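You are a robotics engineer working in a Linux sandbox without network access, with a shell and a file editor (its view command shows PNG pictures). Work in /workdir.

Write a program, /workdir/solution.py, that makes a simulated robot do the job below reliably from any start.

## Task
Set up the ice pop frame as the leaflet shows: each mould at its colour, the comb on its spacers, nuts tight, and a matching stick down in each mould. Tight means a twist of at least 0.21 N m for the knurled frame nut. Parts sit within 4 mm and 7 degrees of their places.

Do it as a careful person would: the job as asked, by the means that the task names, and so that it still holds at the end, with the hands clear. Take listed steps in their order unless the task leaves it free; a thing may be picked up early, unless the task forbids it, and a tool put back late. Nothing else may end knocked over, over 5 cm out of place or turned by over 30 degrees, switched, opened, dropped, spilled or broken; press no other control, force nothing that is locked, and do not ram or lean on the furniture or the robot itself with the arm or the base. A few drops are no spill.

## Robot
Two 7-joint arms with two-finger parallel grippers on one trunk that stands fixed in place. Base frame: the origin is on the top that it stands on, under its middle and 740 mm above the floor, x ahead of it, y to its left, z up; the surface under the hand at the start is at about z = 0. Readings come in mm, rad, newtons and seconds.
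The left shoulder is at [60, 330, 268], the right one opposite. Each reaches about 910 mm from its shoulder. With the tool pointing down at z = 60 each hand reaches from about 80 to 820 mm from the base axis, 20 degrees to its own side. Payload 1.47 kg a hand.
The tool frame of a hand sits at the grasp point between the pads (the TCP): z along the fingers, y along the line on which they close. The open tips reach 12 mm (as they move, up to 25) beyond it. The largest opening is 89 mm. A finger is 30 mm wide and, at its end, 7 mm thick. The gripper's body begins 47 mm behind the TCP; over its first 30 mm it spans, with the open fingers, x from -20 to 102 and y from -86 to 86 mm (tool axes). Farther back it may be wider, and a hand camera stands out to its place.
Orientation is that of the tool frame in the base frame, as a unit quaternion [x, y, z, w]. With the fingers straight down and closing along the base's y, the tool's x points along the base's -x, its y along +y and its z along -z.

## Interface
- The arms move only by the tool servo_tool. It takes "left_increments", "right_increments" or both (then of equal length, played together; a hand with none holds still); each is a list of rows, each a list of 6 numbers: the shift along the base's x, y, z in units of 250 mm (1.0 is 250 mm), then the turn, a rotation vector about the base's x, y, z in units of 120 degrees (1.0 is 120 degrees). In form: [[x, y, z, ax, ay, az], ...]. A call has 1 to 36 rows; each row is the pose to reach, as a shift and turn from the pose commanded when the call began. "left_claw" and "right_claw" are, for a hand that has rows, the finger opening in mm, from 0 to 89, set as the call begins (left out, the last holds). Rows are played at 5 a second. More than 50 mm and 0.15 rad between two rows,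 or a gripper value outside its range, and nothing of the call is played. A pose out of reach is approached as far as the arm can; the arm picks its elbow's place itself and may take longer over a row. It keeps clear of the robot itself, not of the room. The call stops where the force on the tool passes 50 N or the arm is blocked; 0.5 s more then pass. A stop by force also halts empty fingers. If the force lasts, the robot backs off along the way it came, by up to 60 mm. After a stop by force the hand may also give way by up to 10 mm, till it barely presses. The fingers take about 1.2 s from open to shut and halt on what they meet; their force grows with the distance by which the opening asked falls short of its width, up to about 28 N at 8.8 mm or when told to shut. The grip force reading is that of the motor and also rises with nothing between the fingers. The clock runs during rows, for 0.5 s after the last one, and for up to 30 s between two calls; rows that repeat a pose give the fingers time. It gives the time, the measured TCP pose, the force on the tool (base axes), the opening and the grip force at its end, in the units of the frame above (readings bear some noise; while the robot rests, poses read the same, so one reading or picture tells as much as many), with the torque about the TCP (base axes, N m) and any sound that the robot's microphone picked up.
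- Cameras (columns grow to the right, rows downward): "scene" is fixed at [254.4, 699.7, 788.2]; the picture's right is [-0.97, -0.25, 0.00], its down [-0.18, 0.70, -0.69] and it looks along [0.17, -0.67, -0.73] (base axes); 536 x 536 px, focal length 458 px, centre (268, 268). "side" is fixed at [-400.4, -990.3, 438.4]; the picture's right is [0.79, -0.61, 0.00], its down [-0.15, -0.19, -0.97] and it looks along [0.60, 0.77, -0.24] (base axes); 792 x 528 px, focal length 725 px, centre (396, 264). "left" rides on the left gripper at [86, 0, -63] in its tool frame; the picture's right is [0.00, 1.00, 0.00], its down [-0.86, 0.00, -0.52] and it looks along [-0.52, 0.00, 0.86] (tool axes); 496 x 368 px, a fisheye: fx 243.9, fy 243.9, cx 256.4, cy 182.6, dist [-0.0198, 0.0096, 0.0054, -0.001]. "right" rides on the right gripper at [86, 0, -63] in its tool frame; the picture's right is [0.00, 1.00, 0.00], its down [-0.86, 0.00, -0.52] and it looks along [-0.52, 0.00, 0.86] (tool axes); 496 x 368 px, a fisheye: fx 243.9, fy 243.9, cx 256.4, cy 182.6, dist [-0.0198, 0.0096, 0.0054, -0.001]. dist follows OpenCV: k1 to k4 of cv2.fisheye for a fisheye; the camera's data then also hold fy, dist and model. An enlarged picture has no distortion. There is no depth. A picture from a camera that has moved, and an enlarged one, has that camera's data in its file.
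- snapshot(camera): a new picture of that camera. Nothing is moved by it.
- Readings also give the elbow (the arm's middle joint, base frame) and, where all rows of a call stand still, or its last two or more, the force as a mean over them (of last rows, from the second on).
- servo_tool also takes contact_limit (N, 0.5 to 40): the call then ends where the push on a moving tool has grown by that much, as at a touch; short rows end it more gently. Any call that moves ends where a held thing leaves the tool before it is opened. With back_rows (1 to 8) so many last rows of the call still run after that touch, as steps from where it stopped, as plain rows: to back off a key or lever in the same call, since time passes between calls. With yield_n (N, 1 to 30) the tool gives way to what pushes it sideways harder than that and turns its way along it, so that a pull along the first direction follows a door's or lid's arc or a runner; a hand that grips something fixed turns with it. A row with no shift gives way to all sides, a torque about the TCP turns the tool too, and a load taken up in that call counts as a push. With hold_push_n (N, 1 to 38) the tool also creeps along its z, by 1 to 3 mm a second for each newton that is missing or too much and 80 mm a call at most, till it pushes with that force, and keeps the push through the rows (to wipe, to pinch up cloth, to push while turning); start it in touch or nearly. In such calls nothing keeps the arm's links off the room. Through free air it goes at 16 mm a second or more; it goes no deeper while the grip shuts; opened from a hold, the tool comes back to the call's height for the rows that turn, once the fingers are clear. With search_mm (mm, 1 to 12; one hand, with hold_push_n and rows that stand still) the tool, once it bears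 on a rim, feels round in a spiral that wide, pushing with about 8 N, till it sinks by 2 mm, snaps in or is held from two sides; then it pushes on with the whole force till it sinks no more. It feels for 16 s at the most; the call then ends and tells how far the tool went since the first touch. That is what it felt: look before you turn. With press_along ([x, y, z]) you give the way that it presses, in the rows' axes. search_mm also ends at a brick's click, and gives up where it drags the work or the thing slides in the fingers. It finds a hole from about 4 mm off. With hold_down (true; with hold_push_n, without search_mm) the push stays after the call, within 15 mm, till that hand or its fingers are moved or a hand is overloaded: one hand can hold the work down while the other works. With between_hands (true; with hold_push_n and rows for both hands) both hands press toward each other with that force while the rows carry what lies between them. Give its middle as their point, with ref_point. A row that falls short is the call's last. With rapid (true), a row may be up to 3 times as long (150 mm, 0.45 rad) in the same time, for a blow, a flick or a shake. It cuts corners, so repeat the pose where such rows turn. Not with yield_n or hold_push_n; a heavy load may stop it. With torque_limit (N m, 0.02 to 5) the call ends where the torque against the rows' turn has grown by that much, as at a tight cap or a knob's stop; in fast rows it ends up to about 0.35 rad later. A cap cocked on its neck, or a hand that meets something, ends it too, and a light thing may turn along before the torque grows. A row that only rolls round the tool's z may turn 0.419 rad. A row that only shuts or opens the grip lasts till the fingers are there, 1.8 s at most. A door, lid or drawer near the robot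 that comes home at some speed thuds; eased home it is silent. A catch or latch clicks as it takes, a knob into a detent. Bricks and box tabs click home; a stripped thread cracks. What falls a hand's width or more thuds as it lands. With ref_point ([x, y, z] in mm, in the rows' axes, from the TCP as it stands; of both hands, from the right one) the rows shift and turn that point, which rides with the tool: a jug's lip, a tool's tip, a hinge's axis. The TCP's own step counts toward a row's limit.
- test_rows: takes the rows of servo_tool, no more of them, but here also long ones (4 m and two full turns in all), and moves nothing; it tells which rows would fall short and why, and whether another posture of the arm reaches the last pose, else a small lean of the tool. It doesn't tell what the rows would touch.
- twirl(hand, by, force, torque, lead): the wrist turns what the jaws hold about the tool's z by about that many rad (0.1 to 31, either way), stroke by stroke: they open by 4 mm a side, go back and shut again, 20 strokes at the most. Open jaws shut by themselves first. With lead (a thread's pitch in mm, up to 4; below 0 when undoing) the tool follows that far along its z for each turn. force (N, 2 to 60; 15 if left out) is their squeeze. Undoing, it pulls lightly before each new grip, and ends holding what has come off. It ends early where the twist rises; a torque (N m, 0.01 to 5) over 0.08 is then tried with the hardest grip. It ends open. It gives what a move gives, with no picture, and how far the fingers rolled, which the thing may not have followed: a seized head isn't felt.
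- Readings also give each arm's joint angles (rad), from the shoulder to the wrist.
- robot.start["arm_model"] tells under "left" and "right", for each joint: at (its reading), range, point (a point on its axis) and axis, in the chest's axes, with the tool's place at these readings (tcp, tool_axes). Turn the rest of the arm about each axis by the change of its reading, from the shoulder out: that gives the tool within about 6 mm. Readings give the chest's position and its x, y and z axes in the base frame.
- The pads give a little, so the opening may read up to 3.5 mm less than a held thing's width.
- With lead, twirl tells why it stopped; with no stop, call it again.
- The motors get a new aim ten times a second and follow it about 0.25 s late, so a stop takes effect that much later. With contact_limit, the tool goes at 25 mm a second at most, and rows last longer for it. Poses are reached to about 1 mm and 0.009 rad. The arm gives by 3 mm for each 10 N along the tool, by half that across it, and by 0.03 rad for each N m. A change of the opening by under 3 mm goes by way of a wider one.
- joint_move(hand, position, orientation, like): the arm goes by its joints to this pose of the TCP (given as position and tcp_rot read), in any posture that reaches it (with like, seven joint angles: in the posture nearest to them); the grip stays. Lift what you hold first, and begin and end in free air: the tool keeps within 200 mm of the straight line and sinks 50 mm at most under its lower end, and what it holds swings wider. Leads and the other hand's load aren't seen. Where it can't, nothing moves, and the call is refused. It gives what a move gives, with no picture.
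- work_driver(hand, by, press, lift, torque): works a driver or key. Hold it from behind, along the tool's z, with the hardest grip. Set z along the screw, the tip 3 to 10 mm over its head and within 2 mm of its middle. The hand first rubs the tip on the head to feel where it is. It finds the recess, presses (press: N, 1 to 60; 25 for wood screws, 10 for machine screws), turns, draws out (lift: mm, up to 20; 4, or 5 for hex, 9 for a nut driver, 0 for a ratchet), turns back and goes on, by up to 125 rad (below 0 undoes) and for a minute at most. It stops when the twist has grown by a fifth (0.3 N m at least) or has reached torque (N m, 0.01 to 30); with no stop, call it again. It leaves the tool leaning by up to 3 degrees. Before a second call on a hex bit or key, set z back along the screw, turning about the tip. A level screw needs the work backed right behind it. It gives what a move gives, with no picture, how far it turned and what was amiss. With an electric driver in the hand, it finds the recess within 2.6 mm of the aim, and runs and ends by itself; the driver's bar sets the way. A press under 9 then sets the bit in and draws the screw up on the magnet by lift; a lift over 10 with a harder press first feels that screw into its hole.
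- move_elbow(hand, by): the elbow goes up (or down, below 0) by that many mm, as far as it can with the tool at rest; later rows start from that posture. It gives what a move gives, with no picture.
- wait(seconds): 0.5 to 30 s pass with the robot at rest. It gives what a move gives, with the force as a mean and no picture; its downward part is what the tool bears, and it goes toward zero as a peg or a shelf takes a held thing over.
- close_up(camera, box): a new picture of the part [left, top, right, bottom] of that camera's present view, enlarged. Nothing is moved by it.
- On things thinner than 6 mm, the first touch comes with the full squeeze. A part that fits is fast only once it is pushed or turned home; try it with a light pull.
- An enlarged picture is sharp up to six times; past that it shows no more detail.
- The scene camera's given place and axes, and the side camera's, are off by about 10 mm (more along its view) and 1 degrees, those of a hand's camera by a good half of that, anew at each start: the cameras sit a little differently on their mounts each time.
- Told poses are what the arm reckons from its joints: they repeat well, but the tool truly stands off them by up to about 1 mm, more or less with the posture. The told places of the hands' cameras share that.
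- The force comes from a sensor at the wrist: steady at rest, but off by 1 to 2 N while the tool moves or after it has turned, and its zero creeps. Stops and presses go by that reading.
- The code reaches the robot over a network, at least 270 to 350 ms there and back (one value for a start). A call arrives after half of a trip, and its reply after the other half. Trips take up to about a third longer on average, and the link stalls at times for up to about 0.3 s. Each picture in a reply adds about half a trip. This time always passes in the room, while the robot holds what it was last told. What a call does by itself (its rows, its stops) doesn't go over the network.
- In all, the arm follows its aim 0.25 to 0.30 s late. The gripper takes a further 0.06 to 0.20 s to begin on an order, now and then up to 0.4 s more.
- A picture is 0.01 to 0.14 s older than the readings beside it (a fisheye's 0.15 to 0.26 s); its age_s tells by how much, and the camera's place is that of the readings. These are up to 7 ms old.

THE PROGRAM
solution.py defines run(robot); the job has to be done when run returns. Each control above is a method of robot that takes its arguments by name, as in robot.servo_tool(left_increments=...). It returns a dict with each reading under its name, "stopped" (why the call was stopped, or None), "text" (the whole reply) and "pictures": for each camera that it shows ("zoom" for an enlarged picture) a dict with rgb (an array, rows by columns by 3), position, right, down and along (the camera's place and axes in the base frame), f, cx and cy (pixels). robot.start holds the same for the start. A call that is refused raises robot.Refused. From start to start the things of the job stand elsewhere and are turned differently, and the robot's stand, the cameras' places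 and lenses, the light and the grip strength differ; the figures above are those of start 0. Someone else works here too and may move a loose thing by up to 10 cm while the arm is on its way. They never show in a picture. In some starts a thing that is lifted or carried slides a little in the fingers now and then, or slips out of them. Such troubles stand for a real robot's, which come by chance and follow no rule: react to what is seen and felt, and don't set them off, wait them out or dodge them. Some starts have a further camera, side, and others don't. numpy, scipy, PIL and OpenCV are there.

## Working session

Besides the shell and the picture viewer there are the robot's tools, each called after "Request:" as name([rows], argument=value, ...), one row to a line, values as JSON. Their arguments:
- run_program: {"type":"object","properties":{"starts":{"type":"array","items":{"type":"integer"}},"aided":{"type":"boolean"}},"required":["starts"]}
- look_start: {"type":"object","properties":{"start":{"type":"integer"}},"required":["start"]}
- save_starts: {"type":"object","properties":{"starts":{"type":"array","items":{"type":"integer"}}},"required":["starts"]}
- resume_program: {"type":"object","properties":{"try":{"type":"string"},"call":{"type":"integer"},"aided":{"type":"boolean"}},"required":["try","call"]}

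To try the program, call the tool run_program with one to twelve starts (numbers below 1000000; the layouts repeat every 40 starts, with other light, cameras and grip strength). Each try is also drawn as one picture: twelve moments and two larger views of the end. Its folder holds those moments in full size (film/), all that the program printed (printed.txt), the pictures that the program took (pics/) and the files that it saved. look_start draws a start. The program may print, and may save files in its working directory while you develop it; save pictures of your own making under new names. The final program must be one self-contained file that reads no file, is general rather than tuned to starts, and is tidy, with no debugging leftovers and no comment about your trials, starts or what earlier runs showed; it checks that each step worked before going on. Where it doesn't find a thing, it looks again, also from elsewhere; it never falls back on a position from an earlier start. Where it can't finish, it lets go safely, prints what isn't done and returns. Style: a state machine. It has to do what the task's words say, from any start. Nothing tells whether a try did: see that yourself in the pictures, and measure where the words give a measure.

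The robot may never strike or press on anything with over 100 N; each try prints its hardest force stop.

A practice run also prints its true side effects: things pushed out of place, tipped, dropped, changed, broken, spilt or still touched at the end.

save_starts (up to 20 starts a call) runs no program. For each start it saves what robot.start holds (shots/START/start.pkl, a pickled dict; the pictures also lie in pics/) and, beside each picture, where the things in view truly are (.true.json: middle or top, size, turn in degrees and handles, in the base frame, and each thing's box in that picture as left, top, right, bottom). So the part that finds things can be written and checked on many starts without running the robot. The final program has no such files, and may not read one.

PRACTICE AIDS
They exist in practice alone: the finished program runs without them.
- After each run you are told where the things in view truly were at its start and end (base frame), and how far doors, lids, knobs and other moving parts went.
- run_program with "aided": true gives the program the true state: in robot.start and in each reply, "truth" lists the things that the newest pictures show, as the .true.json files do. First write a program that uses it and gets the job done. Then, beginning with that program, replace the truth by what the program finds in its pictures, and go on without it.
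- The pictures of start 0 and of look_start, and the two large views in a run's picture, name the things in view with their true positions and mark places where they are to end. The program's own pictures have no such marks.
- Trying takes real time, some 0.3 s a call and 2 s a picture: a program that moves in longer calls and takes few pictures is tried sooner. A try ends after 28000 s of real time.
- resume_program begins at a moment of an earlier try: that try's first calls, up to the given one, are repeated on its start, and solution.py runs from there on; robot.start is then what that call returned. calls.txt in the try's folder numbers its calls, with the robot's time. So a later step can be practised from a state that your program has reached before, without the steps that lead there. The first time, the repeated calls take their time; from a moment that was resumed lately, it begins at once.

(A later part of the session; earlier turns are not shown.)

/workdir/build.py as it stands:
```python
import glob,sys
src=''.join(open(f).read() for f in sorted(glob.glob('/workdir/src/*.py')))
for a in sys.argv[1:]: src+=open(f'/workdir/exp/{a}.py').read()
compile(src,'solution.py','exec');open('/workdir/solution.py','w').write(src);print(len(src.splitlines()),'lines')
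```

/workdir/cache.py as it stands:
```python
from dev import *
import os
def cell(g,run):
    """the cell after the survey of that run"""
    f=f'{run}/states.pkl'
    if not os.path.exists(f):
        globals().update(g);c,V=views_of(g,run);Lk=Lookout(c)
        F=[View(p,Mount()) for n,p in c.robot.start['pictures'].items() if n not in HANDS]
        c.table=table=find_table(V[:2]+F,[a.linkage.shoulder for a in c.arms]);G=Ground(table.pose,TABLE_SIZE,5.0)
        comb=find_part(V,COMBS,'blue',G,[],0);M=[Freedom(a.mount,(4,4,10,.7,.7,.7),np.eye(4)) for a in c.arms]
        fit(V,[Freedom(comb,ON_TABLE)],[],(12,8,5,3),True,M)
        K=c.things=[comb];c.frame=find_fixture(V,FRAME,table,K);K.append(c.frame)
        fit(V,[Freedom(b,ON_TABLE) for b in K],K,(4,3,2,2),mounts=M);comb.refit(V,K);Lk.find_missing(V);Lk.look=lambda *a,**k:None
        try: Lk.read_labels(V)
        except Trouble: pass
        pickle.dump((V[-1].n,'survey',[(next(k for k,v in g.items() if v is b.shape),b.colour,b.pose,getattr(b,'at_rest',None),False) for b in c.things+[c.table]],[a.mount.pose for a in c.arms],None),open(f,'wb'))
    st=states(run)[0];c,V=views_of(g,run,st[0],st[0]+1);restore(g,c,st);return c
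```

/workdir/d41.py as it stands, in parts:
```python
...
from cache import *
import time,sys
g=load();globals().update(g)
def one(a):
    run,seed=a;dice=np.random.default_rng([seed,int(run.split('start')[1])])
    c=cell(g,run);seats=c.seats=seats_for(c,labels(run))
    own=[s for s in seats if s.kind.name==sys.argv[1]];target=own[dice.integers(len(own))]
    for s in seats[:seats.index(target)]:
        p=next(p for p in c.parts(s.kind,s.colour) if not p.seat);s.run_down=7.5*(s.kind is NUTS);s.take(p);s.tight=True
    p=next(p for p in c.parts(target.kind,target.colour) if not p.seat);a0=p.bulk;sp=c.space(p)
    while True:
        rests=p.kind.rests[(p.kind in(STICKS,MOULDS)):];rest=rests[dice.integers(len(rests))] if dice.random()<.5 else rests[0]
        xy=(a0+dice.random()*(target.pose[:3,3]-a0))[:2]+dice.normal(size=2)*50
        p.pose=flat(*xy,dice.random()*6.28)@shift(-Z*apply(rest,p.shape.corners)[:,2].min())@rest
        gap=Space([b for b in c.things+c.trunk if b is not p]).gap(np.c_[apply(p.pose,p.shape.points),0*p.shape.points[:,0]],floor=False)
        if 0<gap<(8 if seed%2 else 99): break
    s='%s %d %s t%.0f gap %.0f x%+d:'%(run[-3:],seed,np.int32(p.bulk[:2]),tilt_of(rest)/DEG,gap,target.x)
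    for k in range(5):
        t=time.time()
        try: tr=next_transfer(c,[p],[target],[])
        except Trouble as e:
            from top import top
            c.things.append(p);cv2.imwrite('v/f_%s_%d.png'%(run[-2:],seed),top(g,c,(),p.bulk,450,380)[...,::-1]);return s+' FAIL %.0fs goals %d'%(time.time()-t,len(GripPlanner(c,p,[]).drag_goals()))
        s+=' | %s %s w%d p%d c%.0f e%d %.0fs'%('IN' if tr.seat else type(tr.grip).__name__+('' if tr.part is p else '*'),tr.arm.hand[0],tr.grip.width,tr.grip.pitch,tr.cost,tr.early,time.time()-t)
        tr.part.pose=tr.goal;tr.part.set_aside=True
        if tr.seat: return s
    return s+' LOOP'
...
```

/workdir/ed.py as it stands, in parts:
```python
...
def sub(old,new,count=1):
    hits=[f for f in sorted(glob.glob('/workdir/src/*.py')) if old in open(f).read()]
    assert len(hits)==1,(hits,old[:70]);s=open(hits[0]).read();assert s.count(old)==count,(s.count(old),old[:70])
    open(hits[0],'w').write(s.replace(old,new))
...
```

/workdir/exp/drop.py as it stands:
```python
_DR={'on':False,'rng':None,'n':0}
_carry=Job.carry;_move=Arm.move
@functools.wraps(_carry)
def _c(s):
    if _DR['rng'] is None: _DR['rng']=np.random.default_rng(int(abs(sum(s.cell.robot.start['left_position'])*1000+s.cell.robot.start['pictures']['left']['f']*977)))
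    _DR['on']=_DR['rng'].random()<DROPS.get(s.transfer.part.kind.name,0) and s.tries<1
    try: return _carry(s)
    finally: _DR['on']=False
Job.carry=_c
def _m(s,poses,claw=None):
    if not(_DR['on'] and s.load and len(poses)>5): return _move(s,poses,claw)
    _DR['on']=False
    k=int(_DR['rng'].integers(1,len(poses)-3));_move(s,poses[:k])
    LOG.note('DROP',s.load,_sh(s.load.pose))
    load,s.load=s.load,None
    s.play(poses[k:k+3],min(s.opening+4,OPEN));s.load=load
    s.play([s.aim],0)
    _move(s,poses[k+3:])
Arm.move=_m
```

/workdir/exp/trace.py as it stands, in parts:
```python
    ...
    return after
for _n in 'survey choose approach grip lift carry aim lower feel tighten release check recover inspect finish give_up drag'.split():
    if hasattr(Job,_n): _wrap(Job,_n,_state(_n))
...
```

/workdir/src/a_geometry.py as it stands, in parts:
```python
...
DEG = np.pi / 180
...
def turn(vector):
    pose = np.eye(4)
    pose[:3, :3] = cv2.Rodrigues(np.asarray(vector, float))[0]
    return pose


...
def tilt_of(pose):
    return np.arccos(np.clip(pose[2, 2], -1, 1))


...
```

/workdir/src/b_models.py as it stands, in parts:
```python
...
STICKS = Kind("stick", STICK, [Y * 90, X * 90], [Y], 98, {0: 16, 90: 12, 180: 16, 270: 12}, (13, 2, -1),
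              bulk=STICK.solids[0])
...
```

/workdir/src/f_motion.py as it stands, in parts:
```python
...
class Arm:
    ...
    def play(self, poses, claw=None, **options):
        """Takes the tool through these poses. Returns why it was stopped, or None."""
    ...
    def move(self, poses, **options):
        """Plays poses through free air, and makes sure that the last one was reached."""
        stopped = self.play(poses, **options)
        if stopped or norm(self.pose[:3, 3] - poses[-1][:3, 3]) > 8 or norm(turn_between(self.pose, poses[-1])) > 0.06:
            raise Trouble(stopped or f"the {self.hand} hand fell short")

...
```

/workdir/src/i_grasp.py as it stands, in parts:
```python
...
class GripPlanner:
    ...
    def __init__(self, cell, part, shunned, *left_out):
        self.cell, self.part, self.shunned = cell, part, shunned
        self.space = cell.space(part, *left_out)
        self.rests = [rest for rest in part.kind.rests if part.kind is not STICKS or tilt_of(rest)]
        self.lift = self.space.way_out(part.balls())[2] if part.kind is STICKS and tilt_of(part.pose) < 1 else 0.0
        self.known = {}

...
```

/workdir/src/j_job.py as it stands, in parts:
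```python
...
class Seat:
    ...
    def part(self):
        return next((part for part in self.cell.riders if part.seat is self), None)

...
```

```bash
cd /workdir && cat src/e_arm.py src/f_motion.py
```

```text
# ---------------------------------------------------------------- the arms' kinematics

class Linkage:
    """One arm's joints: where they put the tool and the links, and which angles reach a pose."""

    def __init__(self, model, chest):
        self.told = np.array(model["at"])
        self.low, self.high = np.array(model["range"]).T
        self.points = apply(chest, model["point"])
        self.axes = unit(np.array(model["axis"]) @ chest[:3, :3].T)
        self.tool = shift(apply(chest, model["tcp"]))
        self.tool[:3, :3] = Rotation.from_matrix(chest[:3, :3] @ np.array(model["tool_axes"]).T).as_matrix()
        self.cross = np.array([np.cross(np.eye(3), axis) for axis in self.axes])
        self.shoulder = self.points[0]
        self.sense = np.sign(self.axes[0, 2])

    def forward(self, joints):
        """The tool's pose, and a point on and the direction of each joint's axis."""
        change = (joints - self.told)[:, None, None]
        steps = np.tile(np.eye(4), (7, 1, 1))
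        steps[:, :3, :3] += np.sin(change) * self.cross + (1 - np.cos(change)) * self.cross @ self.cross
        steps[:, :3, 3] = self.points - np.einsum("kij,kj->ki", steps[:, :3, :3], self.points)
        links = np.array(list(itertools.accumulate(steps, np.matmul)))
        points = np.einsum("kij,kj->ki", links[:, :3, :3], self.points) + links[:, :3, 3]
        return links[-1] @ self.tool, points, np.einsum("kij,kj->ki", links[:, :3, :3], self.axes)

    def follow(self, joints, pose, swivel=1.0):
        """The angles that reach this pose by the least change, or None. Without swivel the elbow keeps its side."""
        share = np.array([1, 1, swivel, 1, 1, 1, 1])
        for _ in range(25):
            tool, points, axes = self.forward(joints)
            error = np.r_[(pose[:3, 3] - tool[:3, 3]) / 300, cv2.Rodrigues(pose[:3, :3] @ tool[:3, :3].T)[0][:, 0]]
            if np.abs(error).max() < 1e-3:
                inside = np.all((joints > self.low + 0.04) & (joints < self.high - 0.04))
                return joints if inside and norm(points[4] - points[1]) < 643 else None
            rates = np.r_[np.cross(axes, tool[:3, 3] - points).T / 300, axes.T] * share
            step = share * (rates.T @ np.linalg.solve(rates @ rates.T + 5e-4 * np.eye(6), error))
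            joints = joints + step * min(1, 0.5 / np.abs(step).max())
        return None

    def posture(self, pose):
        """The angles for this pose with the elbow straight up, or None."""
        out = apply(pose, [0, 0, -247]) - self.shoulder
        if not 140 < norm(out) < 725:
            return None
        far = norm(out[:2])
        shoulder, elbow = np.interp(far, [190, 400, 720], [-1.1, 0, 1.1]), np.interp(far, [190, 400, 720], [3, 2.4, 0.8])
        joints = np.array([self.sense * heading(out), shoulder, 0, elbow, 0, np.pi - shoulder - elbow, 0])
        rest = self.forward(joints)[0][:3, :3].T @ pose[:3, :3]
        joints[6] = self.sense * np.arctan2(rest[1, 0] - rest[0, 1], rest[0, 0] + rest[1, 1])
        joints = self.follow(joints, pose, swivel=0.0)
        return joints if joints is not None and np.all(np.abs(joints[4:]) < [2.2, 2.45, 2.85]) else None

    def balls(self, joints):
        """Balls that cover the moving links, from the upper arm to the wrist."""
        _, p, a = self.forward(joints)
        _, side, up, elbow, out, wrist, _ = a * self.sense
        return np.array([[*centre, radius] for centre, radius in [
            (p[1] + 70 * side, 55), (p[1] + 70 * up + 70 * side, 52), (p[1] + 135 * up + 45 * side, 58),
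            (p[1] + 190 * up, 52), (p[2] - 50 * up - 45 * elbow, 58), (p[3], 52), (p[3] - 72 * elbow, 55),
            (p[4] - 290 * out - 60 * elbow, 55), (p[4] - 235 * out - 25 * elbow, 55), (p[4] - 180 * out, 48),
            (p[4] - 125 * out - 35 * wrist, 48), (p[4] - 65 * out - 65 * wrist, 42), (p[4] - 60 * wrist, 45),
            (p[4], 48)]])

    def column(self):
        return np.array([[*self.shoulder[:2], z, 50] for z in range(0, 280, 30)])


# ---------------------------------------------------------------- moving

CAMERA = shift([86, 0, -63]) @ turn(Y * -31.1 * DEG) @ turn(Z * np.pi / 2)
STAND_BALLS = np.array([[-10, 0, 25, 58], [-10, 0, 70, 52], [-85, 0, 85, 40]]
                       + [[-22 - 0.135 * z, 0, z, 27] for z in range(120, 1000, 30)])
JOINT_LEVERS = np.array([450, 500, 300, 400, 200, 270, 100])
OPEN = 89.0


class Trouble(Exception):
    """A step did not go as planned."""


class NoWay(Trouble):
    """An arm can't get to a pose."""


@functools.cache
def pointing_down(yaw, pitch=0.0):
    """The tool's axes with its x, the camera's side, toward yaw. Pitch lifts that side."""
    return turn(Z * yaw) @ turn(X * np.pi) @ turn(Y * pitch)


def blend(start, goal, share):
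    return shift(share * (goal - start)[:3, 3]) @ about(start[:3, 3], share * turn_between(start, goal)) @ start


def between(start, goal, step=45.0):
    """Poses along the straight way from start to goal, at most a row apart."""
    count = int(max(norm((goal - start)[:3, 3]) / step, norm(turn_between(start, goal)) / 0.13)) + 1
    return [blend(start, goal, k / count) for k in range(1, count + 1)]


def ball_gaps(balls, others):
    return (distance.cdist(balls[:, :3], others[:, :3]) - others[:, 3]).min(1, initial=np.inf) - balls[:, 3]


class Space:
    """The boxes of some bodies, and some balls, that are to be kept clear of."""

    def __init__(self, bodies, balls=NO_BALLS):
        boxes = [(inverse(body.pose @ pose), half, corner) for body in bodies for pose, half, corner in body.shape.boxes]
        boxes.append((shift(Z * 500), np.array([5000, 5000, 500]), 0))
        self.backs, self.halves, self.corners = map(np.array, zip(*boxes))
        self.balls = balls

    def box_gaps(self, points, which):
        backs, corners = self.backs[which], self.corners[which][:, None]
        out = np.abs(points @ backs[:, :3, :3].transpose(0, 2, 1) + backs[:, None, :3, 3]) - self.halves[which][:, None]
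        x, y, z = out[..., 0] + corners, out[..., 1] + corners, out[..., 2]
        side = np.hypot(np.maximum(x, 0), np.maximum(y, 0)) + np.minimum(np.maximum(x, y), 0) - corners
        return np.hypot(np.maximum(side, 0), np.maximum(z, 0)) + np.minimum(np.maximum(side, z), 0)

    def gap(self, balls, enough=30.0, floor=True):
        """How far these balls are from the nearest thing, up to what is enough."""
        middle = balls[:, :3].mean(0, keepdims=True)
        spread = np.max(norm(balls[:, :3] - middle) + balls[:, 3])
        near = self.box_gaps(middle, slice(None))[:, 0] < spread + enough
        near[-1] &= floor
        to_boxes = (self.box_gaps(balls[:, :3], near) - balls[:, 3]).min(initial=enough)
        return min(to_boxes, ball_gaps(balls, self.balls).min())

    def way_out(self, balls, way=Z, room=12, floor=True):
        """The shift along this way after which these balls have so much room."""
        return way * next((far for far in range(0, 130, 5) if self.gap(balls + [*way * far, 0], floor=floor) > room), 130)


class Arm:
    """One arm with its hand and camera."""

    def __init__(self, cell, hand):
        self.cell, self.hand = cell, hand
        chest = shift(cell.readings["chest position"])
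        chest[:3, :3] = np.transpose(cell.readings["chest axes"])
        self.linkage = Linkage(cell.readings["arm_model"][hand], chest)
        self.lens = cell.readings["pictures"][hand]
        self.mount = Mount()
        self.load = self.load_in_tool = None
        self.aim = self.pose

    def reading(self, name):
        return np.array(self.cell.readings[f"{self.hand}_{name}"], float)

    @property
    def pose(self):
        pose = shift(self.reading("position"))
        pose[:3, :3] = Rotation.from_quat(self.reading("tcp_rot")).as_matrix()
        return pose

    @property
    def joints(self):
        return self.reading("joint angles")

    @property
    def opening(self):
        return float(np.clip(self.reading("gripper_width"), 0, OPEN))

    @property
    def other(self):
        return next(arm for arm in self.cell.arms if arm is not self)

    @property
    def is_gripping(self):
        return self.opening > 1.5 and self.reading("gripper_force") > 8

    def carried_balls(self):
        """Balls for the hand and its load, in the tool frame."""
        load = [move_balls(self.load_in_tool, shape_balls(self.load.shape))] if self.load else []
        return np.vstack([hand_balls(self.opening)] + load)

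    def balls(self, joints):
        return np.vstack([self.linkage.balls(joints), move_balls(self.linkage.forward(joints)[0], self.carried_balls())])

    def gap(self, space, joints, carried):
        """How far the arm, with these balls at its tool, is from the room and from its own upper links."""
        links, carried = self.linkage.balls(joints), move_balls(self.linkage.forward(joints)[0], carried)
        folded = min(ball_gaps(carried, links[:9]).min() - 15, 200 * (2.62 - joints[5]))
        return min(space.gap(carried), space.gap(links[3:], 40) - 10, folded)

    def swing(self, pose):
        """The bearing of the wrist from the shoulder, and the heading of the camera's side, for a pose."""
        bearing = heading(pose[:3, 3] - 250 * pose[:3, 2] - self.linkage.shoulder)
        return np.array([bearing, bearing + wrap(heading(pose[:3, 1]) + np.pi / 2 - bearing)])

    def effort(self, goal, start=None):
        """About how many seconds a move to this pose takes; more to reach backward, or behind the stand."""
        start = self.pose if start is None else start
        swing = self.swing(goal)
        seconds = max(*np.abs(swing - self.swing(start)) * [2.2, 1.5], norm(goal[:3, 3] - start[:3, 3]) / 200)
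        inward = -np.sign(self.linkage.shoulder[1]) * swing[0]
        return seconds + 6 * max(0, abs(inward) - 1.4) + 30 * max(0, inward - 1.6)

    def picture(self, point=None, width=None, slope=1.0):
        """A view that is so many mm wide about a point, or else a wide one whose borders lie at that slope."""
        size, f = np.array(self.lens["rgb"].shape[1::-1]), self.lens["f"]
        centre = np.array([self.lens["cx"], 0.0])
        if point is not None:
            local = apply(inverse(self.pose @ CAMERA @ self.mount.pose), point)
            centre += [0, self.lens["cy"]] + f * np.arctan2(norm(local[:2]), local[2]) * unit(local[:2])
            slope = min(slope, width / 2 / norm(local))
        half = min(f * np.arctan(np.sqrt(2) * slope) / np.sqrt(2), size[1] / 2)
        centre = np.clip(centre, half, size - half)
        reply = self.cell.call("close_up", camera=self.hand, box=[int(v) for v in (*(centre - half), *(centre + half))])
        hand = [Body(shape, self.pose @ pose) for shape in (FINGER, KNUCKLE) for pose in finger_poses(self.opening)]
        balls = np.vstack([self.linkage.balls(self.joints), self.other.balls(self.other.joints), STAND_BALLS[9:]])
        return View(reply["pictures"]["zoom"], self.mount, hand + [Body(PALM, self.pose)] + self.cell.trunk, balls)

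    def picture_of(self, part):
        return self.picture(part.bulk, 600 if part.kind is COMBS else 170, slope=1.4)

    def rows(self, poses):
        start = self.aim
        rows = [[*(pose[:3, 3] - start[:3, 3]) / 250, *turn_between(start, pose) / (120 * DEG)] for pose in poses]
        return {f"{self.hand}_increments": np.array(rows).tolist()}

    def one_call(self, poses):
        """As many of these poses as one call can take."""
        start = self.pose
        return list(itertools.takewhile(lambda pose: norm(turn_between(start, pose)) < 3.0, poses[:34]))

    def play(self, poses, claw=None, **options):
        """Takes the tool through these poses. Returns why it was stopped, or None."""
        if claw is not None:
            options[f"{self.hand}_claw"] = float(claw)
        stopped = self.cell.call("servo_tool", **self.rows(poses), **options)["stopped"]
        off = norm(self.pose[:3, 3] - poses[-1][:3, 3]) > 2.5 or norm(turn_between(self.pose, poses[-1])) > 0.02
        self.aim = blend(poses[-1], self.pose, 1.0 if stopped or off else 0.2)
        if self.load and not self.is_gripping:
            self.cell.call("wait", seconds=1.5)
        if self.load and ("left the tool" in (stopped or "") or not self.is_gripping):
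            raise Trouble(f"the {self.load} slipped out of the fingers")
        return stopped

    def grip_to(self, opening):
        self.play([self.aim], opening)

    def can_reach(self, poses):
        return "fall short" not in self.cell.call("test_rows", **self.rows(poses))["text"]

    def confirm(self, poses):
        if not self.can_reach(poses):
            raise NoWay(f"the {self.hand} hand would fall short")

    def move(self, poses, **options):
        """Plays poses through free air, and makes sure that the last one was reached."""
        stopped = self.play(poses, **options)
        if stopped or norm(self.pose[:3, 3] - poses[-1][:3, 3]) > 8 or norm(turn_between(self.pose, poses[-1])) > 0.06:
            raise Trouble(stopped or f"the {self.hand} hand fell short")

    def lift_clear(self):
        """Lifts the load clear of what is round it, straight up or else the way that the hand came.

        A lying stick is first drawn out from under things. Returns whether the load came free.
        """
        space, balls, start = self.cell.space(self.load), self.load.balls(), self.aim
        out = np.zeros(3)
        if self.load.kind is STICKS and tilt_of(self.load.pose) > 1:
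            out = space.way_out(balls * [1, 1, 1, 0], self.load.pose[:3, 2], 3, floor=False) + Z * 1.5
        ends = [out + space.way_out(balls + [*out, 0], way) for way in (Z, -start[:3, 2])]
        ways = [between(start, shift(out) @ start, 20) + between(shift(out) @ start, shift(end) @ start, 20) for end in ends]
        caught = self.play(ways[0] if self.can_reach(ways[0]) else ways[1], contact_limit=8)
        if caught:
            self.play(between(self.aim, start, 20), contact_limit=12)
        return not caught

    def back_out(self):
        """Lets go, and draws the hand back from whatever is near it."""
        if self.is_gripping or self.opening < 1.5:
            self.grip_to(min(self.opening + 8, OPEN))
        if self.pose[2, 3] < 220:
            self.play(between(self.aim, self.aim @ shift(-Z * 50)), contact_limit=10)

    def raised(self, joints, z):
        """The angles with the tool at height z, drawn in or let out as far as the arm's reach needs."""
        pose = self.linkage.forward(joints)[0]
        out = unit((pose[:3, 3] - self.linkage.shoulder) * [1, 1, 0])
        for stretch in (0, -50, 50, -130):
            angles = self.linkage.follow(joints, shift(Z * (z - pose[2, 3]) + out * stretch) @ pose, swivel=0.0)
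            if angles is not None:
                return angles
        return joints

    def stations(self, knots):
        """Joint angles along straight lines between these knots, half a row apart, with a rest at each knot."""
        path = []
        for start, end in zip(knots, knots[1:]):
            poses = [self.linkage.forward(joints)[0] for joints in np.linspace(start, end, 9)]
            rows = np.cumsum([0] + [max(norm(b[:3, 3] - a[:3, 3]) / 42, norm(turn_between(a, b)) / 0.128, 1e-6)
                                    for a, b in zip(poses, poses[1:])])
            if rows[-1] > 0.03:
                shares = np.interp(np.linspace(0, rows[-1], 2 * int(rows[-1]) + 3), rows, np.linspace(0, 1, 9))
                path += [start + share * (end - start) for share in shares[1:]] + [end, end]
        return path[:-2] or [knots[-1]] * 2

    def route(self, end, space):
        """The best way to these joint angles, straight or up, over and down, or None."""
        start, carried = self.joints, self.carried_balls()
        least = min(4, *[self.gap(space, joints, carried) for joints in (start, end)]) - 0.7
        top = max(self.linkage.forward(joints)[0][2, 3] for joints in (start, end))
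        best, best_cost = None, np.inf
        for rise in (None, 0, 35, 80, 140, 220):
            knots = [start, end] if rise is None else [start, *[self.raised(q, top + rise) for q in (start, end)], end]
            path = self.stations(knots)
            cost = len(path)
            for joints in path:
                gap = self.gap(space, joints, carried) if cost < best_cost else -np.inf
                cost += np.square(max(0, 26 - gap) / 7) if gap > least else np.inf
            if cost < best_cost:
                best, best_cost = path, cost
        return best

    def detour(self, end, space):
        """A way to these joint angles round whatever is in between, with ample room if possible, or None."""
        return self.grow_way(end, space, 25) or self.grow_way(end, space, 12)

    def grow_way(self, end, space, room):
        """A way that keeps this much room, grown at random from both of its ends, or None."""
        start, carried, dice = self.linkage.posture(self.pose), self.carried_balls(), np.random.default_rng(0)
        ends = np.array([self.joints if start is None else start, end])
        least = np.array([self.gap(space, joints, carried) - 1 for joints in ends])

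        def is_free(joints):
            out = (self.linkage.forward(joints)[1][4] - self.linkage.shoulder) @ turn(Z * self.linkage.sense * joints[0])[:3, 0]
            needed = min(room, *(least + 25 * np.abs(joints - ends).max(1)))
            return out > 75 and self.gap(space, joints, carried) > needed

        def is_open(a, b):
            return all(map(is_free, np.linspace(b, a, 2 + int(np.abs((a - b) * JOINT_LEVERS).sum() / 25))[:-1]))

        trees = [[[joints]] for joints in ends]
        for _ in range(400):
            target = dice.uniform([ends[:, 0].min() - 0.6, -1.1, 0, 0.8, 0, -0.5, -2.8],
                                  [ends[:, 0].max() + 0.6, 0.8, 0, 2.8, 0, 0.5, 2.8])
            target[5] += np.pi - target[1] - target[3]
            reached = []
            for tree in sorted(trees, key=len):
                chain = min(tree, key=lambda chain: norm((chain[-1] - target) * JOINT_LEVERS))
                if not reached:
                    target = chain[-1] + (target - chain[-1]) * min(1, 120 / norm((target - chain[-1]) * JOINT_LEVERS))
                if not is_open(chain[-1], target):
                    break
                tree.append(chain + [target])
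                reached.append(tree)
            if len(reached) == 2:
                rest, knots = trees[0][-1][1:] + trees[1][-1][-2::-1], [ends[0]]
                while rest:
                    skip = next((k for k in range(len(rest) - 1, 0, -1) if is_open(knots[-1], rest[k])), 0)
                    knots, rest = knots + [rest[skip]], rest[skip + 1:]
                return self.stations(knots)
        return None

    def drive(self, path, goal, onward=()):
        """Follows a route. Where the elbow would stray too far from it, the arm first takes the planned posture."""
        rows = [(joints, self.linkage.forward(joints)[0]) for joints in path[1:-1:2]] + [(path[-1], goal)]
        space = self.cell.space(self.load, balls=self.other.balls(self.other.joints))
        while rows:
            usable = max(1, self.rows_in_posture(space, rows))
            poses = self.one_call([pose for _, pose in rows[:usable]])
            if len(poses) > 3:
                self.confirm(poses)
            self.move(poses)
            planned, rows = rows[len(poses) - 1][0], rows[len(poses):]
            ahead = rows[:6] or [(self.linkage.follow(planned, pose, swivel=0.0), pose) for pose in onward]
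            if self.rows_in_posture(space, ahead) < len(ahead):
                self.take_posture(planned, poses[-1])

    def take_posture(self, joints, pose):
        """Goes over to these joint angles for the same pose, or failing that lifts the elbow out of harm's way."""
        try:
            self.cell.call("joint_move", hand=self.hand, position=pose[:3, 3].tolist(), like=joints.tolist(),
                           orientation=Rotation.from_matrix(pose[:3, :3]).as_quat().tolist())
        except Trouble:
            self.cell.call("move_elbow", hand=self.hand, by=300)
        self.aim = self.pose

    def rows_in_posture(self, space, rows):
        """How many of these rows the arm can take with its links close enough to the planned ones."""
        joints = self.joints
        for count, (planned, pose) in enumerate(rows):
            joints = self.linkage.follow(joints, pose)
            if joints is None or planned is None:
                return count
            links = self.linkage.balls(joints)[3:]
            off = norm(links - self.linkage.balls(planned)[3:]).max()
            if off > 230 or (off > 30 and space.gap(links) < 22) or abs(joints[2]) > max(1.3, abs(planned[2]) + 0.5):
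                return count
        return len(rows)

    def travel(self, goal, opening=None, onward=()):
        """Goes to a pose in free air, from which the onward poses can be reached. The other arm makes way.

        The fingers close to the opening before the way, or open to it after it.
        """
        if opening and opening < self.opening - 1:
            self.grip_to(opening)
        end, space = self.linkage.posture(goal), self.cell.space(self.load)
        path = None if end is None else self.route(end, space) or self.detour(end, space)
        if not path:
            raise NoWay(f"no free way for the {self.hand} arm")
        postures = path[::-2] + [self.linkage.follow(end, pose) for pose in [*onward, shift(Z * 40) @ goal]]
        self.other.make_way(np.vstack([self.balls(joints) for joints in postures if joints is not None]))
        self.drive(path, goal, onward)
        if opening and opening > self.opening + 1:
            self.grip_to(opening)
        if onward:
            self.confirm(onward)

    def gap_to(self, joints, swept):
        """How far the arm is from the balls that the other one sweeps. Its shoulder can't leave, and needs less room."""
        gaps = ball_gaps(self.balls(joints), swept)
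        return min(gaps[3:].min(), 1.5 * gaps[:3].min())

    def make_way(self, swept):
        """Parks the arm clear of these balls, and well away from the work, unless it is clear already."""
        if self.gap_to(self.joints, swept) > 45:
            return
        space = self.cell.space(self.load, balls=self.other.balls(self.other.joints))
        roll = np.clip(self.joints[6], -2.5, 2.5)
        postures = [np.array([bearing, shoulder, 0, elbow, 0, np.pi - shoulder - elbow, roll])
                    for bearing in np.arange(-160, 161, 20) * DEG
                    for shoulder, elbow in ((-0.5, 2.35), (0.0, 1.9), (0.3, 1.2), (-0.7, 1.9))]
        work = swept[:, :3].mean(0)
        postures.sort(key=lambda joints: np.abs(joints - self.joints).max()
                      - min(norm(self.linkage.forward(joints)[0][:3, 3] - work), 750) / 280)
        parkings = [(joints, self.gap_to(joints, swept)) for joints in postures
                    if self.gap(space, joints, self.carried_balls()) > 15]
        parkings.sort(key=lambda pair: -min(pair[1], 100) // 10)
        for way, count in ((self.route, 12), (self.detour, 2)):
            for joints, gap in parkings[:count]:
                if gap > 25 and (path := way(joints, space)):
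                    with contextlib.suppress(NoWay):
                        self.drive(path, self.linkage.forward(joints)[0])
                        if self.gap_to(self.joints, swept) < min(gap - 5, 60):
                            self.take_posture(joints, self.aim)
                        return
        raise NoWay(f"the {self.hand} arm can't make way")
```

```bash
cd /workdir && cat src/b_models.py
```

```text
# ---------------------------------------------------------------- the things of the job

SLOTS = (np.arange(6) - 2.5) * 48
STUDS = (-170.0, 170.0)
PLATE_TOP, STUD_TOP = 80.0, 130.0
RIM_FOOT, MOULD_TOP = 70.0, 84.0
SPACER_TOP, COMB_TOP, NUT_TOP = 22.0, 12.0, 18.0
BLADE_TOP, STICK_TOP = 71.0, 116.0
CUPS = [(60 * i, 43 * j) for i in (-1, 0, 1) for j in (-1, 1)]
TABLE_SIZE = np.array([812.0, 1287.0])

FRAME = Shape(
    [block(372, 90, 77, PLATE_TOP), block(296, 3, 54, PLATE_TOP + 0.4, (0, -45.5), drawn=False)]
    + [block(3, 90, 0, 77, (x, 0), drawn=False) for x in (-184.5, 184.5)]
    + [block(372, 90, 0, 4, drawn=False)]
    + [Solid(circle(7.9, PLATE_TOP, (x, 0)), circle(7.9, STUD_TOP - 0.9, (x, 0)), circle(6.1, STUD_TOP, (x, 0)))
       for x in STUDS],
    [(np.array([[-148, -47, PLATE_TOP], [148, -47, PLATE_TOP]]), np.array([Z, -Z]))]
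    + [(oblong(27.6, 51.6, PLATE_TOP, at=(x, 0)), Z) for x in SLOTS]
    + [(oblong(27.6, 51.6, 77, at=(x, 0)), np.array([-Y, X, Y, -X])) for x in SLOTS],
    spacing=2.5,
    boxes=[box(372, 92, 0, PLATE_TOP, (0, -1))] + [box(8, 8, PLATE_TOP, STUD_TOP, (x, 0), 4) for x in STUDS])
MOULD = Shape(
    [Solid(oblong(32, 56, RIM_FOOT, 8), oblong(32, 56, MOULD_TOP, 8)),
     Solid(oblong(19, 43, 0, 6), oblong(26, 50, RIM_FOOT, 7))],
    [(oblong(21.6, 45.6, MOULD_TOP, 4), Z)],
    boxes=[box(32, 56, RIM_FOOT, MOULD_TOP, corner=8), box(24, 48, 0, RIM_FOOT, corner=6)])
SPACER = Shape(
    [Solid(circle(20, 0), circle(20, SPACER_TOP))], [(circle(11.6, SPACER_TOP), Z), (circle(11.6, 0), -Z)],
    spacing=1.5, boxes=[box(20, 20, 0, SPACER_TOP, corner=10)])
COMB = Shape(
    [block(368, 36, 0, COMB_TOP)],
    [(oblong(13, 17, COMB_TOP, at=(x, 0)), Z) for x in SLOTS] + [(circle(9.5, COMB_TOP, (x, 0)), Z) for x in STUDS]
    + [(oblong(4, 9.5, COMB_TOP, at=(x, -13.25)), Z) for x in SLOTS],
    spacing=2.5, boxes=[box(368, 36, 0, COMB_TOP)])
NUT = Shape(
    [Solid(circle(27.2, 6), circle(27.2, NUT_TOP - 1.5), circle(26, NUT_TOP)), Solid(circle(18, 0), circle(18, 6))],
    [(circle(8.4, NUT_TOP), Z)],
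    spacing=1.6, boxes=[box(28, 28, 6, NUT_TOP, corner=14), box(18, 18, 0, 6, corner=9)])
STICK = Shape(
    [Solid(oblong(11.2, 16.4, BLADE_TOP, 3, steps=2), oblong(12, 16.4, STICK_TOP - 4.6, 3, steps=2),
           oblong(8.2, 12.2, STICK_TOP, 3, steps=2)),
     Solid(oblong(0.5, 7.6, 0), oblong(1.6, 9.8, 6), oblong(1.6, 9.8, BLADE_TOP))],
    spacing=1.5, boxes=[box(12, 16, BLADE_TOP, STICK_TOP, corner=3), box(3, 10, 0, BLADE_TOP)])
RACK = Shape(
    [block(180, 160, 0, 5.5)] + [block(30, 54, 5.5, 29, at, drawn=False) for at in CUPS],
    [(oblong(sx, sy, 29, corner, at, 1), Z) for at in CUPS for sx, sy, corner in ((23, 47, 3), (30.4, 54.6, 4))],
    spacing=6, boxes=[box(180, 160, 0, 6)] + [box(31, 55, 0, 29, at, 5) for at in CUPS])
HOLDER = Shape([block(150, 110, 0, 74)], spacing=5, boxes=[box(151, 111, 0, 75)])
LEAFLET = Shape(
    [Solid(oblong(408, 2, 6), oblong(408, 2, 264, at=(0, 152))), block(408, 195, 0, 3, (0, 97), drawn=False)],
    spacing=10,
    boxes=[box(410, 60, 0, 305, (0, 27), pose=turn(X * -30.5 * DEG)), box(410, 200, 0, 5, (0, 98)),
           box(410, 100, 0, 170, (0, 150))])
TABLE = Shape(
    [block(*TABLE_SIZE, -1, 0)], spacing=8,
    boxes=[box(1000, 5000, 0, 3000, (TABLE_SIZE[0] / 2 + 505, 0)),
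           box(1000, 5000, 100, 3000, (TABLE_SIZE[0] / 2 + 465, 0)),
           box(900, 1000, 0, 180, (0, TABLE_SIZE[1] / 2 + 650)),
           box(5000, 1000, 0, 3000, (0, -TABLE_SIZE[1] / 2 - 750))])


def tip_reach(opening):
    """How far the finger tips reach beyond the TCP."""
    return np.sqrt(55 ** 2 - ((opening - 18) / 2) ** 2) - 30


def finger_layer(width, start, end, inner, outer, corner, drawn=True):
    rings = [oblong(width, end - start, depth, corner, (0, (start + end) / 2), 3) for depth in (inner, outer)]
    return Solid(*[apply(turn(X * -np.pi / 2), ring) for ring in rings], drawn=drawn)


FINGER = Shape([finger_layer(29, 0.7, 40, 0, 1.5, 4.5), finger_layer(30, 0, 40, 1.5, 7.3, 4.5),
                finger_layer(16, 10, 55, 7.3, 13.8, 6)], spacing=1.5)
KNUCKLE = Shape([Solid(oblong(28, 60, -85, at=(0, 14)), oblong(28, 52, -66, at=(0, 18)),
                       oblong(28, 18, -39, at=(0, 7)))], spacing=50)
PALM = Shape([Solid(oblong(66, 90, -135), oblong(44, 100, -47))], spacing=50)

COLUMN = Shape([Solid(circle(127, 0), circle(127, 8)), Solid(circle(104, 8), circle(94, 50), circle(94, 310)),
                block(50, 60, 15, 60, (-72, 0))], spacing=50,
               boxes=[box(130, 130, 0, 30, corner=65), box(141, 141, 27, 98, corner=8), box(130, 130, 98, 260, corner=25)])
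STAND = Shape([Solid(circle(104, 0, (-10, 0)), circle(104, 45, (-10, 0))), block(190, 60, 45, 100, (-40, 0)),
               Solid(circle(44, 100, (-35, 0)), circle(44, 300, (-62, 0)))], spacing=50)


def finger_poses(opening):
    return [turn(Z * side) @ shift([0, opening / 2, tip_reach(opening)]) for side in (0, np.pi)]


NO_BALLS = np.zeros((0, 4))
FINGER_BALLS = np.array(
    [[x, 3.7, z, 3.7] for x in (-11.3, -3.8, 3.8, 11.3) for z in (-3.7, -10)]
    + [[x, 3.7, z, 3.7] for x in (-11.3, 11.3) for z in (-17, -24, -31, -37)]
    + [[x, 9.5, z, 5] for x in (-3.3, 3.3) for z in (-14, -22, -30, -38)])
PALM_BALLS = np.array(
    [[0, y, -66, 22] for y in (-31, -10, 10, 31)] + [[0, y, -98, 29] for y in (-20, 20)]
    + [[-38, 0, -92, 20], [-38, 0, -112, 20], [86, 0, -63, 20], [62, 0, -80, 9], [45, 0, -91, 9]]
    + [[0, 0, z, 43] for z in (-135, -170, -205, -245)])


@functools.cache
def hand_balls(opening):
    """Balls (x, y, z, radius) that cover a hand, in the tool frame."""
    link = np.linspace([6, opening / 2 + 12, tip_reach(opening) - 47, 7.5],
                       [6, 47 + 0.37 * opening, -37 - 0.35 * opening, 6.5], 5)
    links = [link * [x, y, 1, 1] for x in (-1, 1) for y in (-1, 1)]
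    return np.vstack([move_balls(pose, FINGER_BALLS) for pose in finger_poses(opening)] + links + [PALM_BALLS])


def move_balls(pose, balls):
    return np.c_[apply(pose, balls[:, :3]), balls[:, 3]]


@functools.cache
def shape_balls(shape):
    """Balls that cover a shape's boxes."""
    balls = []
    for pose, half, _ in shape.boxes:
        counts = np.ceil(half / 9.5).astype(int)
        cells = itertools.product(*[(2 * np.arange(n) + 1 - n) / n for n in counts])
        balls += [[*apply(pose, half * cell), 0.85 * norm(half / counts)] for cell in cells]
    return np.array(balls)


class Kind:
    """A kind of loose part.

    Its rests are the turns by which it may lie, and its likenesses the half turns that keep its outline. It is
    gripped at one height, across one of its widths (by the hand's yaw), with the tips one of its depths beyond.
    """

    def __init__(self, name, shape, rests, likenesses, grip_height, widths, depths, bulk=None):
        self.name, self.shape = name, shape
        self.grip_height, self.widths, self.depths = grip_height, widths, depths
        self.is_round = len(widths) > 4
        self.rests = [np.eye(4)] + [turn(vector * DEG) for vector in rests]
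        corners = (bulk or shape).corners
        self.middle = (corners.min(0) + corners.max(0)) / 2
        self.size = np.ptp(corners, axis=0)
        self.likenesses = [about(self.middle, axis * np.pi) for axis in likenesses]
        hull, dice = ConvexHull(corners), np.random.default_rng(0)
        a, b, c = corners[hull.simplices].transpose(1, 0, 2)
        areas = np.cumsum(norm(np.cross(b - a, c - a)))
        faces = np.searchsorted(areas, (np.arange(160) + 0.5) / 160 * areas[-1])
        self.skin = np.einsum("nk,nkj->nj", dice.dirichlet([1, 1, 1], 160), corners[hull.simplices[faces]])
        self.skin_normals = hull.equations[faces, :3] * hull.area / 160
        self.area = hull.area


MOULDS = Kind("mould", MOULD, [Y * 84.7, X * 84.7, Y * 180], [], 77, {0: 56, 90: 32, 180: 56, 270: 32}, (5, 1))
SPACERS = Kind("spacer", SPACER, [Y * 90], [], 13, dict.fromkeys(range(0, 360, 5), 20), (8, 3))
COMBS = Kind("comb", COMB, [], [Z], 6, {0: 36, 180: 36}, (4.7, 1))
NUTS = Kind("nut", NUT, [Y * 50, Y * 90, Y * 180], [Y], 12, dict.fromkeys(range(0, 360, 5), 28), (7, 3, -1.5))
STICKS = Kind("stick", STICK, [Y * 90, X * 90], [Y], 98, {0: 16, 90: 12, 180: 16, 270: 12}, (13, 2, -1),
              bulk=STICK.solids[0])
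FLAVOURS = ("orange", "pink", "green")
PARTS = ([(MOULDS, colour, 2) for colour in FLAVOURS] + [(SPACERS, "white", 2), (COMBS, "blue", 1), (NUTS, "yellow", 2)]
         + [(STICKS, colour, 2) for colour in FLAVOURS])
```

```bash
cd /workdir && cp -r src bak/src6 && python3 build.py logtail trace && time python3 d41.py nut 10 runs/025_start{63,41,51} | grep -v "t0 gap"
```

```text
2427 lines
t63 2 [196 164] t90 gap 30 x-170: | IN r w28 p70 c22 e0 0s
t63 7 [ 318 -172] t50 gap 4 x+170: | IN r w28 p30 c31 e0 3s
t41 1 [290 125] t90 gap 7 x+170: | Grip l w18 p80 c28 e0 6s | IN l w28 p-30 c8 e0 0s
t41 8 [196 259] t180 gap 30 x+170: | Grip r w28 p170 c56 e0 17s | Grip r w28 p-180 c52 e0 12s | Grip r w28 p-180 c52 e0 12s | Grip r w28 p-180 c52 e0 12s | Grip r w28 p-180 c52 e0 12s LOOP
t41 9 [262 260] t90 gap 7 x+170: | IN r w28 p70 c39 e0 2s
t51 1 [286 111] t90 gap 3 x+170: | Grip r w18 p70 c37 e0 10s | IN r w28 p-60 c16 e0 0s
t51 3 [285 -56] t90 gap 3 x+170: | Grip l w18 p90 c33 e0 7s | IN r w28 p30 c8 e0 0s
t51 4 [140 -35] t180 gap 30 x-170: | Grip l w28 p150 c42 e0 10s | IN r w28 p-60 c17 e0 0s
t51 8 [270 139] t180 gap 18 x+170: | Grip r w28 p-180 c53 e0 8s | Grip r w28 p-180 c52 e0 18s | Grip l w28 p150 c28 e0 7s | IN l w28 p-60 c17 e0 0s
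real	2m20.257s
user	4m13.124s
sys	0m0.350s
```

```bash
cd /workdir && cat ed.py && python3 - <<'E'
from ed import *
sub("""        self.rests = [rest for rest in part.kind.rests if part.kind is not STICKS or tilt_of(rest)]
""","""        spins = range(0, 360, 60) if part.kind.is_round and tilt_of(part.pose) > 3 else [0]
        self.rests = [rest @ turn(Z * spin * DEG) for rest in part.kind.rests for spin in spins
                      if part.kind is not STICKS or tilt_of(rest)]
""")
sub("[Y * 50, Y * 90, Y * 180]","[Y * 90, Y * 50, Y * 180]")
E
python3 build.py logtail trace
sed -e 's/if dice.random()<.5 else rests\[0\]/if dice.random()<.5 else rests[0]\n        if os.environ.get("REST"): rest=p.kind.rests[int(os.environ["REST"])]/' -e 's/import time,sys/import time,sys,os/' -i d41.py
time REST=3 python3 d41.py nut 6 runs/025_start{63,41,51}
```

```text
import glob
def sub(old,new,count=1):
    hits=[f for f in sorted(glob.glob('/workdir/src/*.py')) if old in open(f).read()]
    assert len(hits)==1,(hits,old[:70]);s=open(hits[0]).read();assert s.count(old)==count,(s.count(old),old[:70])
    open(hits[0],'w').write(s.replace(old,new))
def span(a,b,new):
    hits=[f for f in sorted(glob.glob('/workdir/src/*.py')) if a in open(f).read()]
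    assert len(hits)==1,(hits,a);s=open(hits[0]).read();assert s.count(a)==1,a
    i=s.index(a);j=len(s) if b is None else s.index(b,i+len(a));open(hits[0],'w').write(s[:i]+new+s[j:])
2429 lines
t63 0 [113 225] t180 gap 25 x-170: | Grip l w28 p150 c31 e0 17s | IN r w28 p70 c17 e0 0s
t63 1 [ 314 -128] t180 gap 6 x+170: | Grip r w28 p150 c35 e0 14s | IN r w28 p60 c16 e0 0s
t63 2 [204 160] t180 gap 30 x-170: | Grip r w28 p150 c37 e0 7s | IN r w28 p70 c17 e0 0s
t63 3 [ 330 -240] t180 gap 6 x+170: | Grip l w28 p150 c36 e0 9s | IN r w28 p-60 c16 e0 0s
t63 4 [245 251] t180 gap 19 x-170: | Grip r w28 p150 c33 e0 8s | IN r w28 p70 c17 e0 0s
t63 5 [112 265] t180 gap 4 x-170: FAIL 40s goals 65
t41 0 [330 -96] t180 gap 2 x-170: | Grip l w28 p150 c43 e0 10s | IN r w28 p-70 c18 e0 0s
t41 1 [292 116] t180 gap 7 x+170: | Grip r w28 p150 c49 e0 11s | IN r w28 p60 c17 e0 0s
t41 2 [202 150] t180 gap 30 x+170: | Grip l w28 p150 c30 e0 11s | IN l w28 p-60 c17 e0 0s
t41 3 [103 256] t180 gap 7 x+170: FAIL 38s goals 68
t41 4 [ 326 -103] t180 gap 8 x-170: | Grip l w28 p150 c29 e0 11s | IN r w28 p-70 c18 e0 0s
t41 5 [ 355 -167] t180 gap 2 x-170: | Grip r w28 p-170 c68 e0 17s | Grip l w28 p150 c28 e0 14s | IN r w28 p60 c17 e0 0s
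t51 0 [231 117] t180 gap 30 x+170: | Grip r w28 p150 c33 e0 5s | IN r w28 p60 c16 e0 0s
t51 1 [284 149] t180 gap 4 x+170: | Grip r w28 p150 c45 e0 9s | IN r w28 p60 c16 e0 0s
t51 2 [ 116 -141] t180 gap 30 x-170: | Grip r w28 p150 c29 e0 3s | IN r w28 p60 c16 e0 0s
t51 3 [286 -65] t180 gap 2 x+170: | Grip r w28 p150 c69 e0 20s | Grip r w28 p150 c28 e0 13s | IN r w28 p60 c17 e0 0s
t51 4 [140 -35] t180 gap 30 x-170: | Grip l w28 p150 c42 e0 6s | IN r w28 p-60 c17 e0 0s
t51 5 [285 -35] t180 gap 4 x+170: | Grip l w28 p150 c34 e0 4s | IN r w28 p-60 c16 e0 0s
real	2m27.292s
user	4m31.017s
sys	0m0.804s
```

```bash
cd /workdir && python3 - <<'E'
from ed import *
sub("""    def move(self, poses, **options):""","""    def move(self, poses):""")
sub("""        stopped = self.play(poses, **options)
        if stopped or norm""","""        stopped = self.play(poses)
        if stopped or norm""")
s=open('exp/drop.py').read().replace("def _m(s,poses,claw=None):","def _m(s,poses):").replace("_move(s,poses,claw)","_move(s,poses)");open('exp/drop.py','w').write(s)
s=open('exp/trace.py').read().replace("grip lift carry","grip lift redirect carry");open('exp/trace.py','w').write(s)
E
grep -n "\.move(" src/*.py; python3 build.py logtail trace
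```

```text
src/c_vision.py:269:            freedom.move(step[6 * k:6 * k + 6])
src/f_motion.py:303:            self.move(poses)
src/h_lookout.py:27:            arm.move(between(arm.pose, goal))
2429 lines
```

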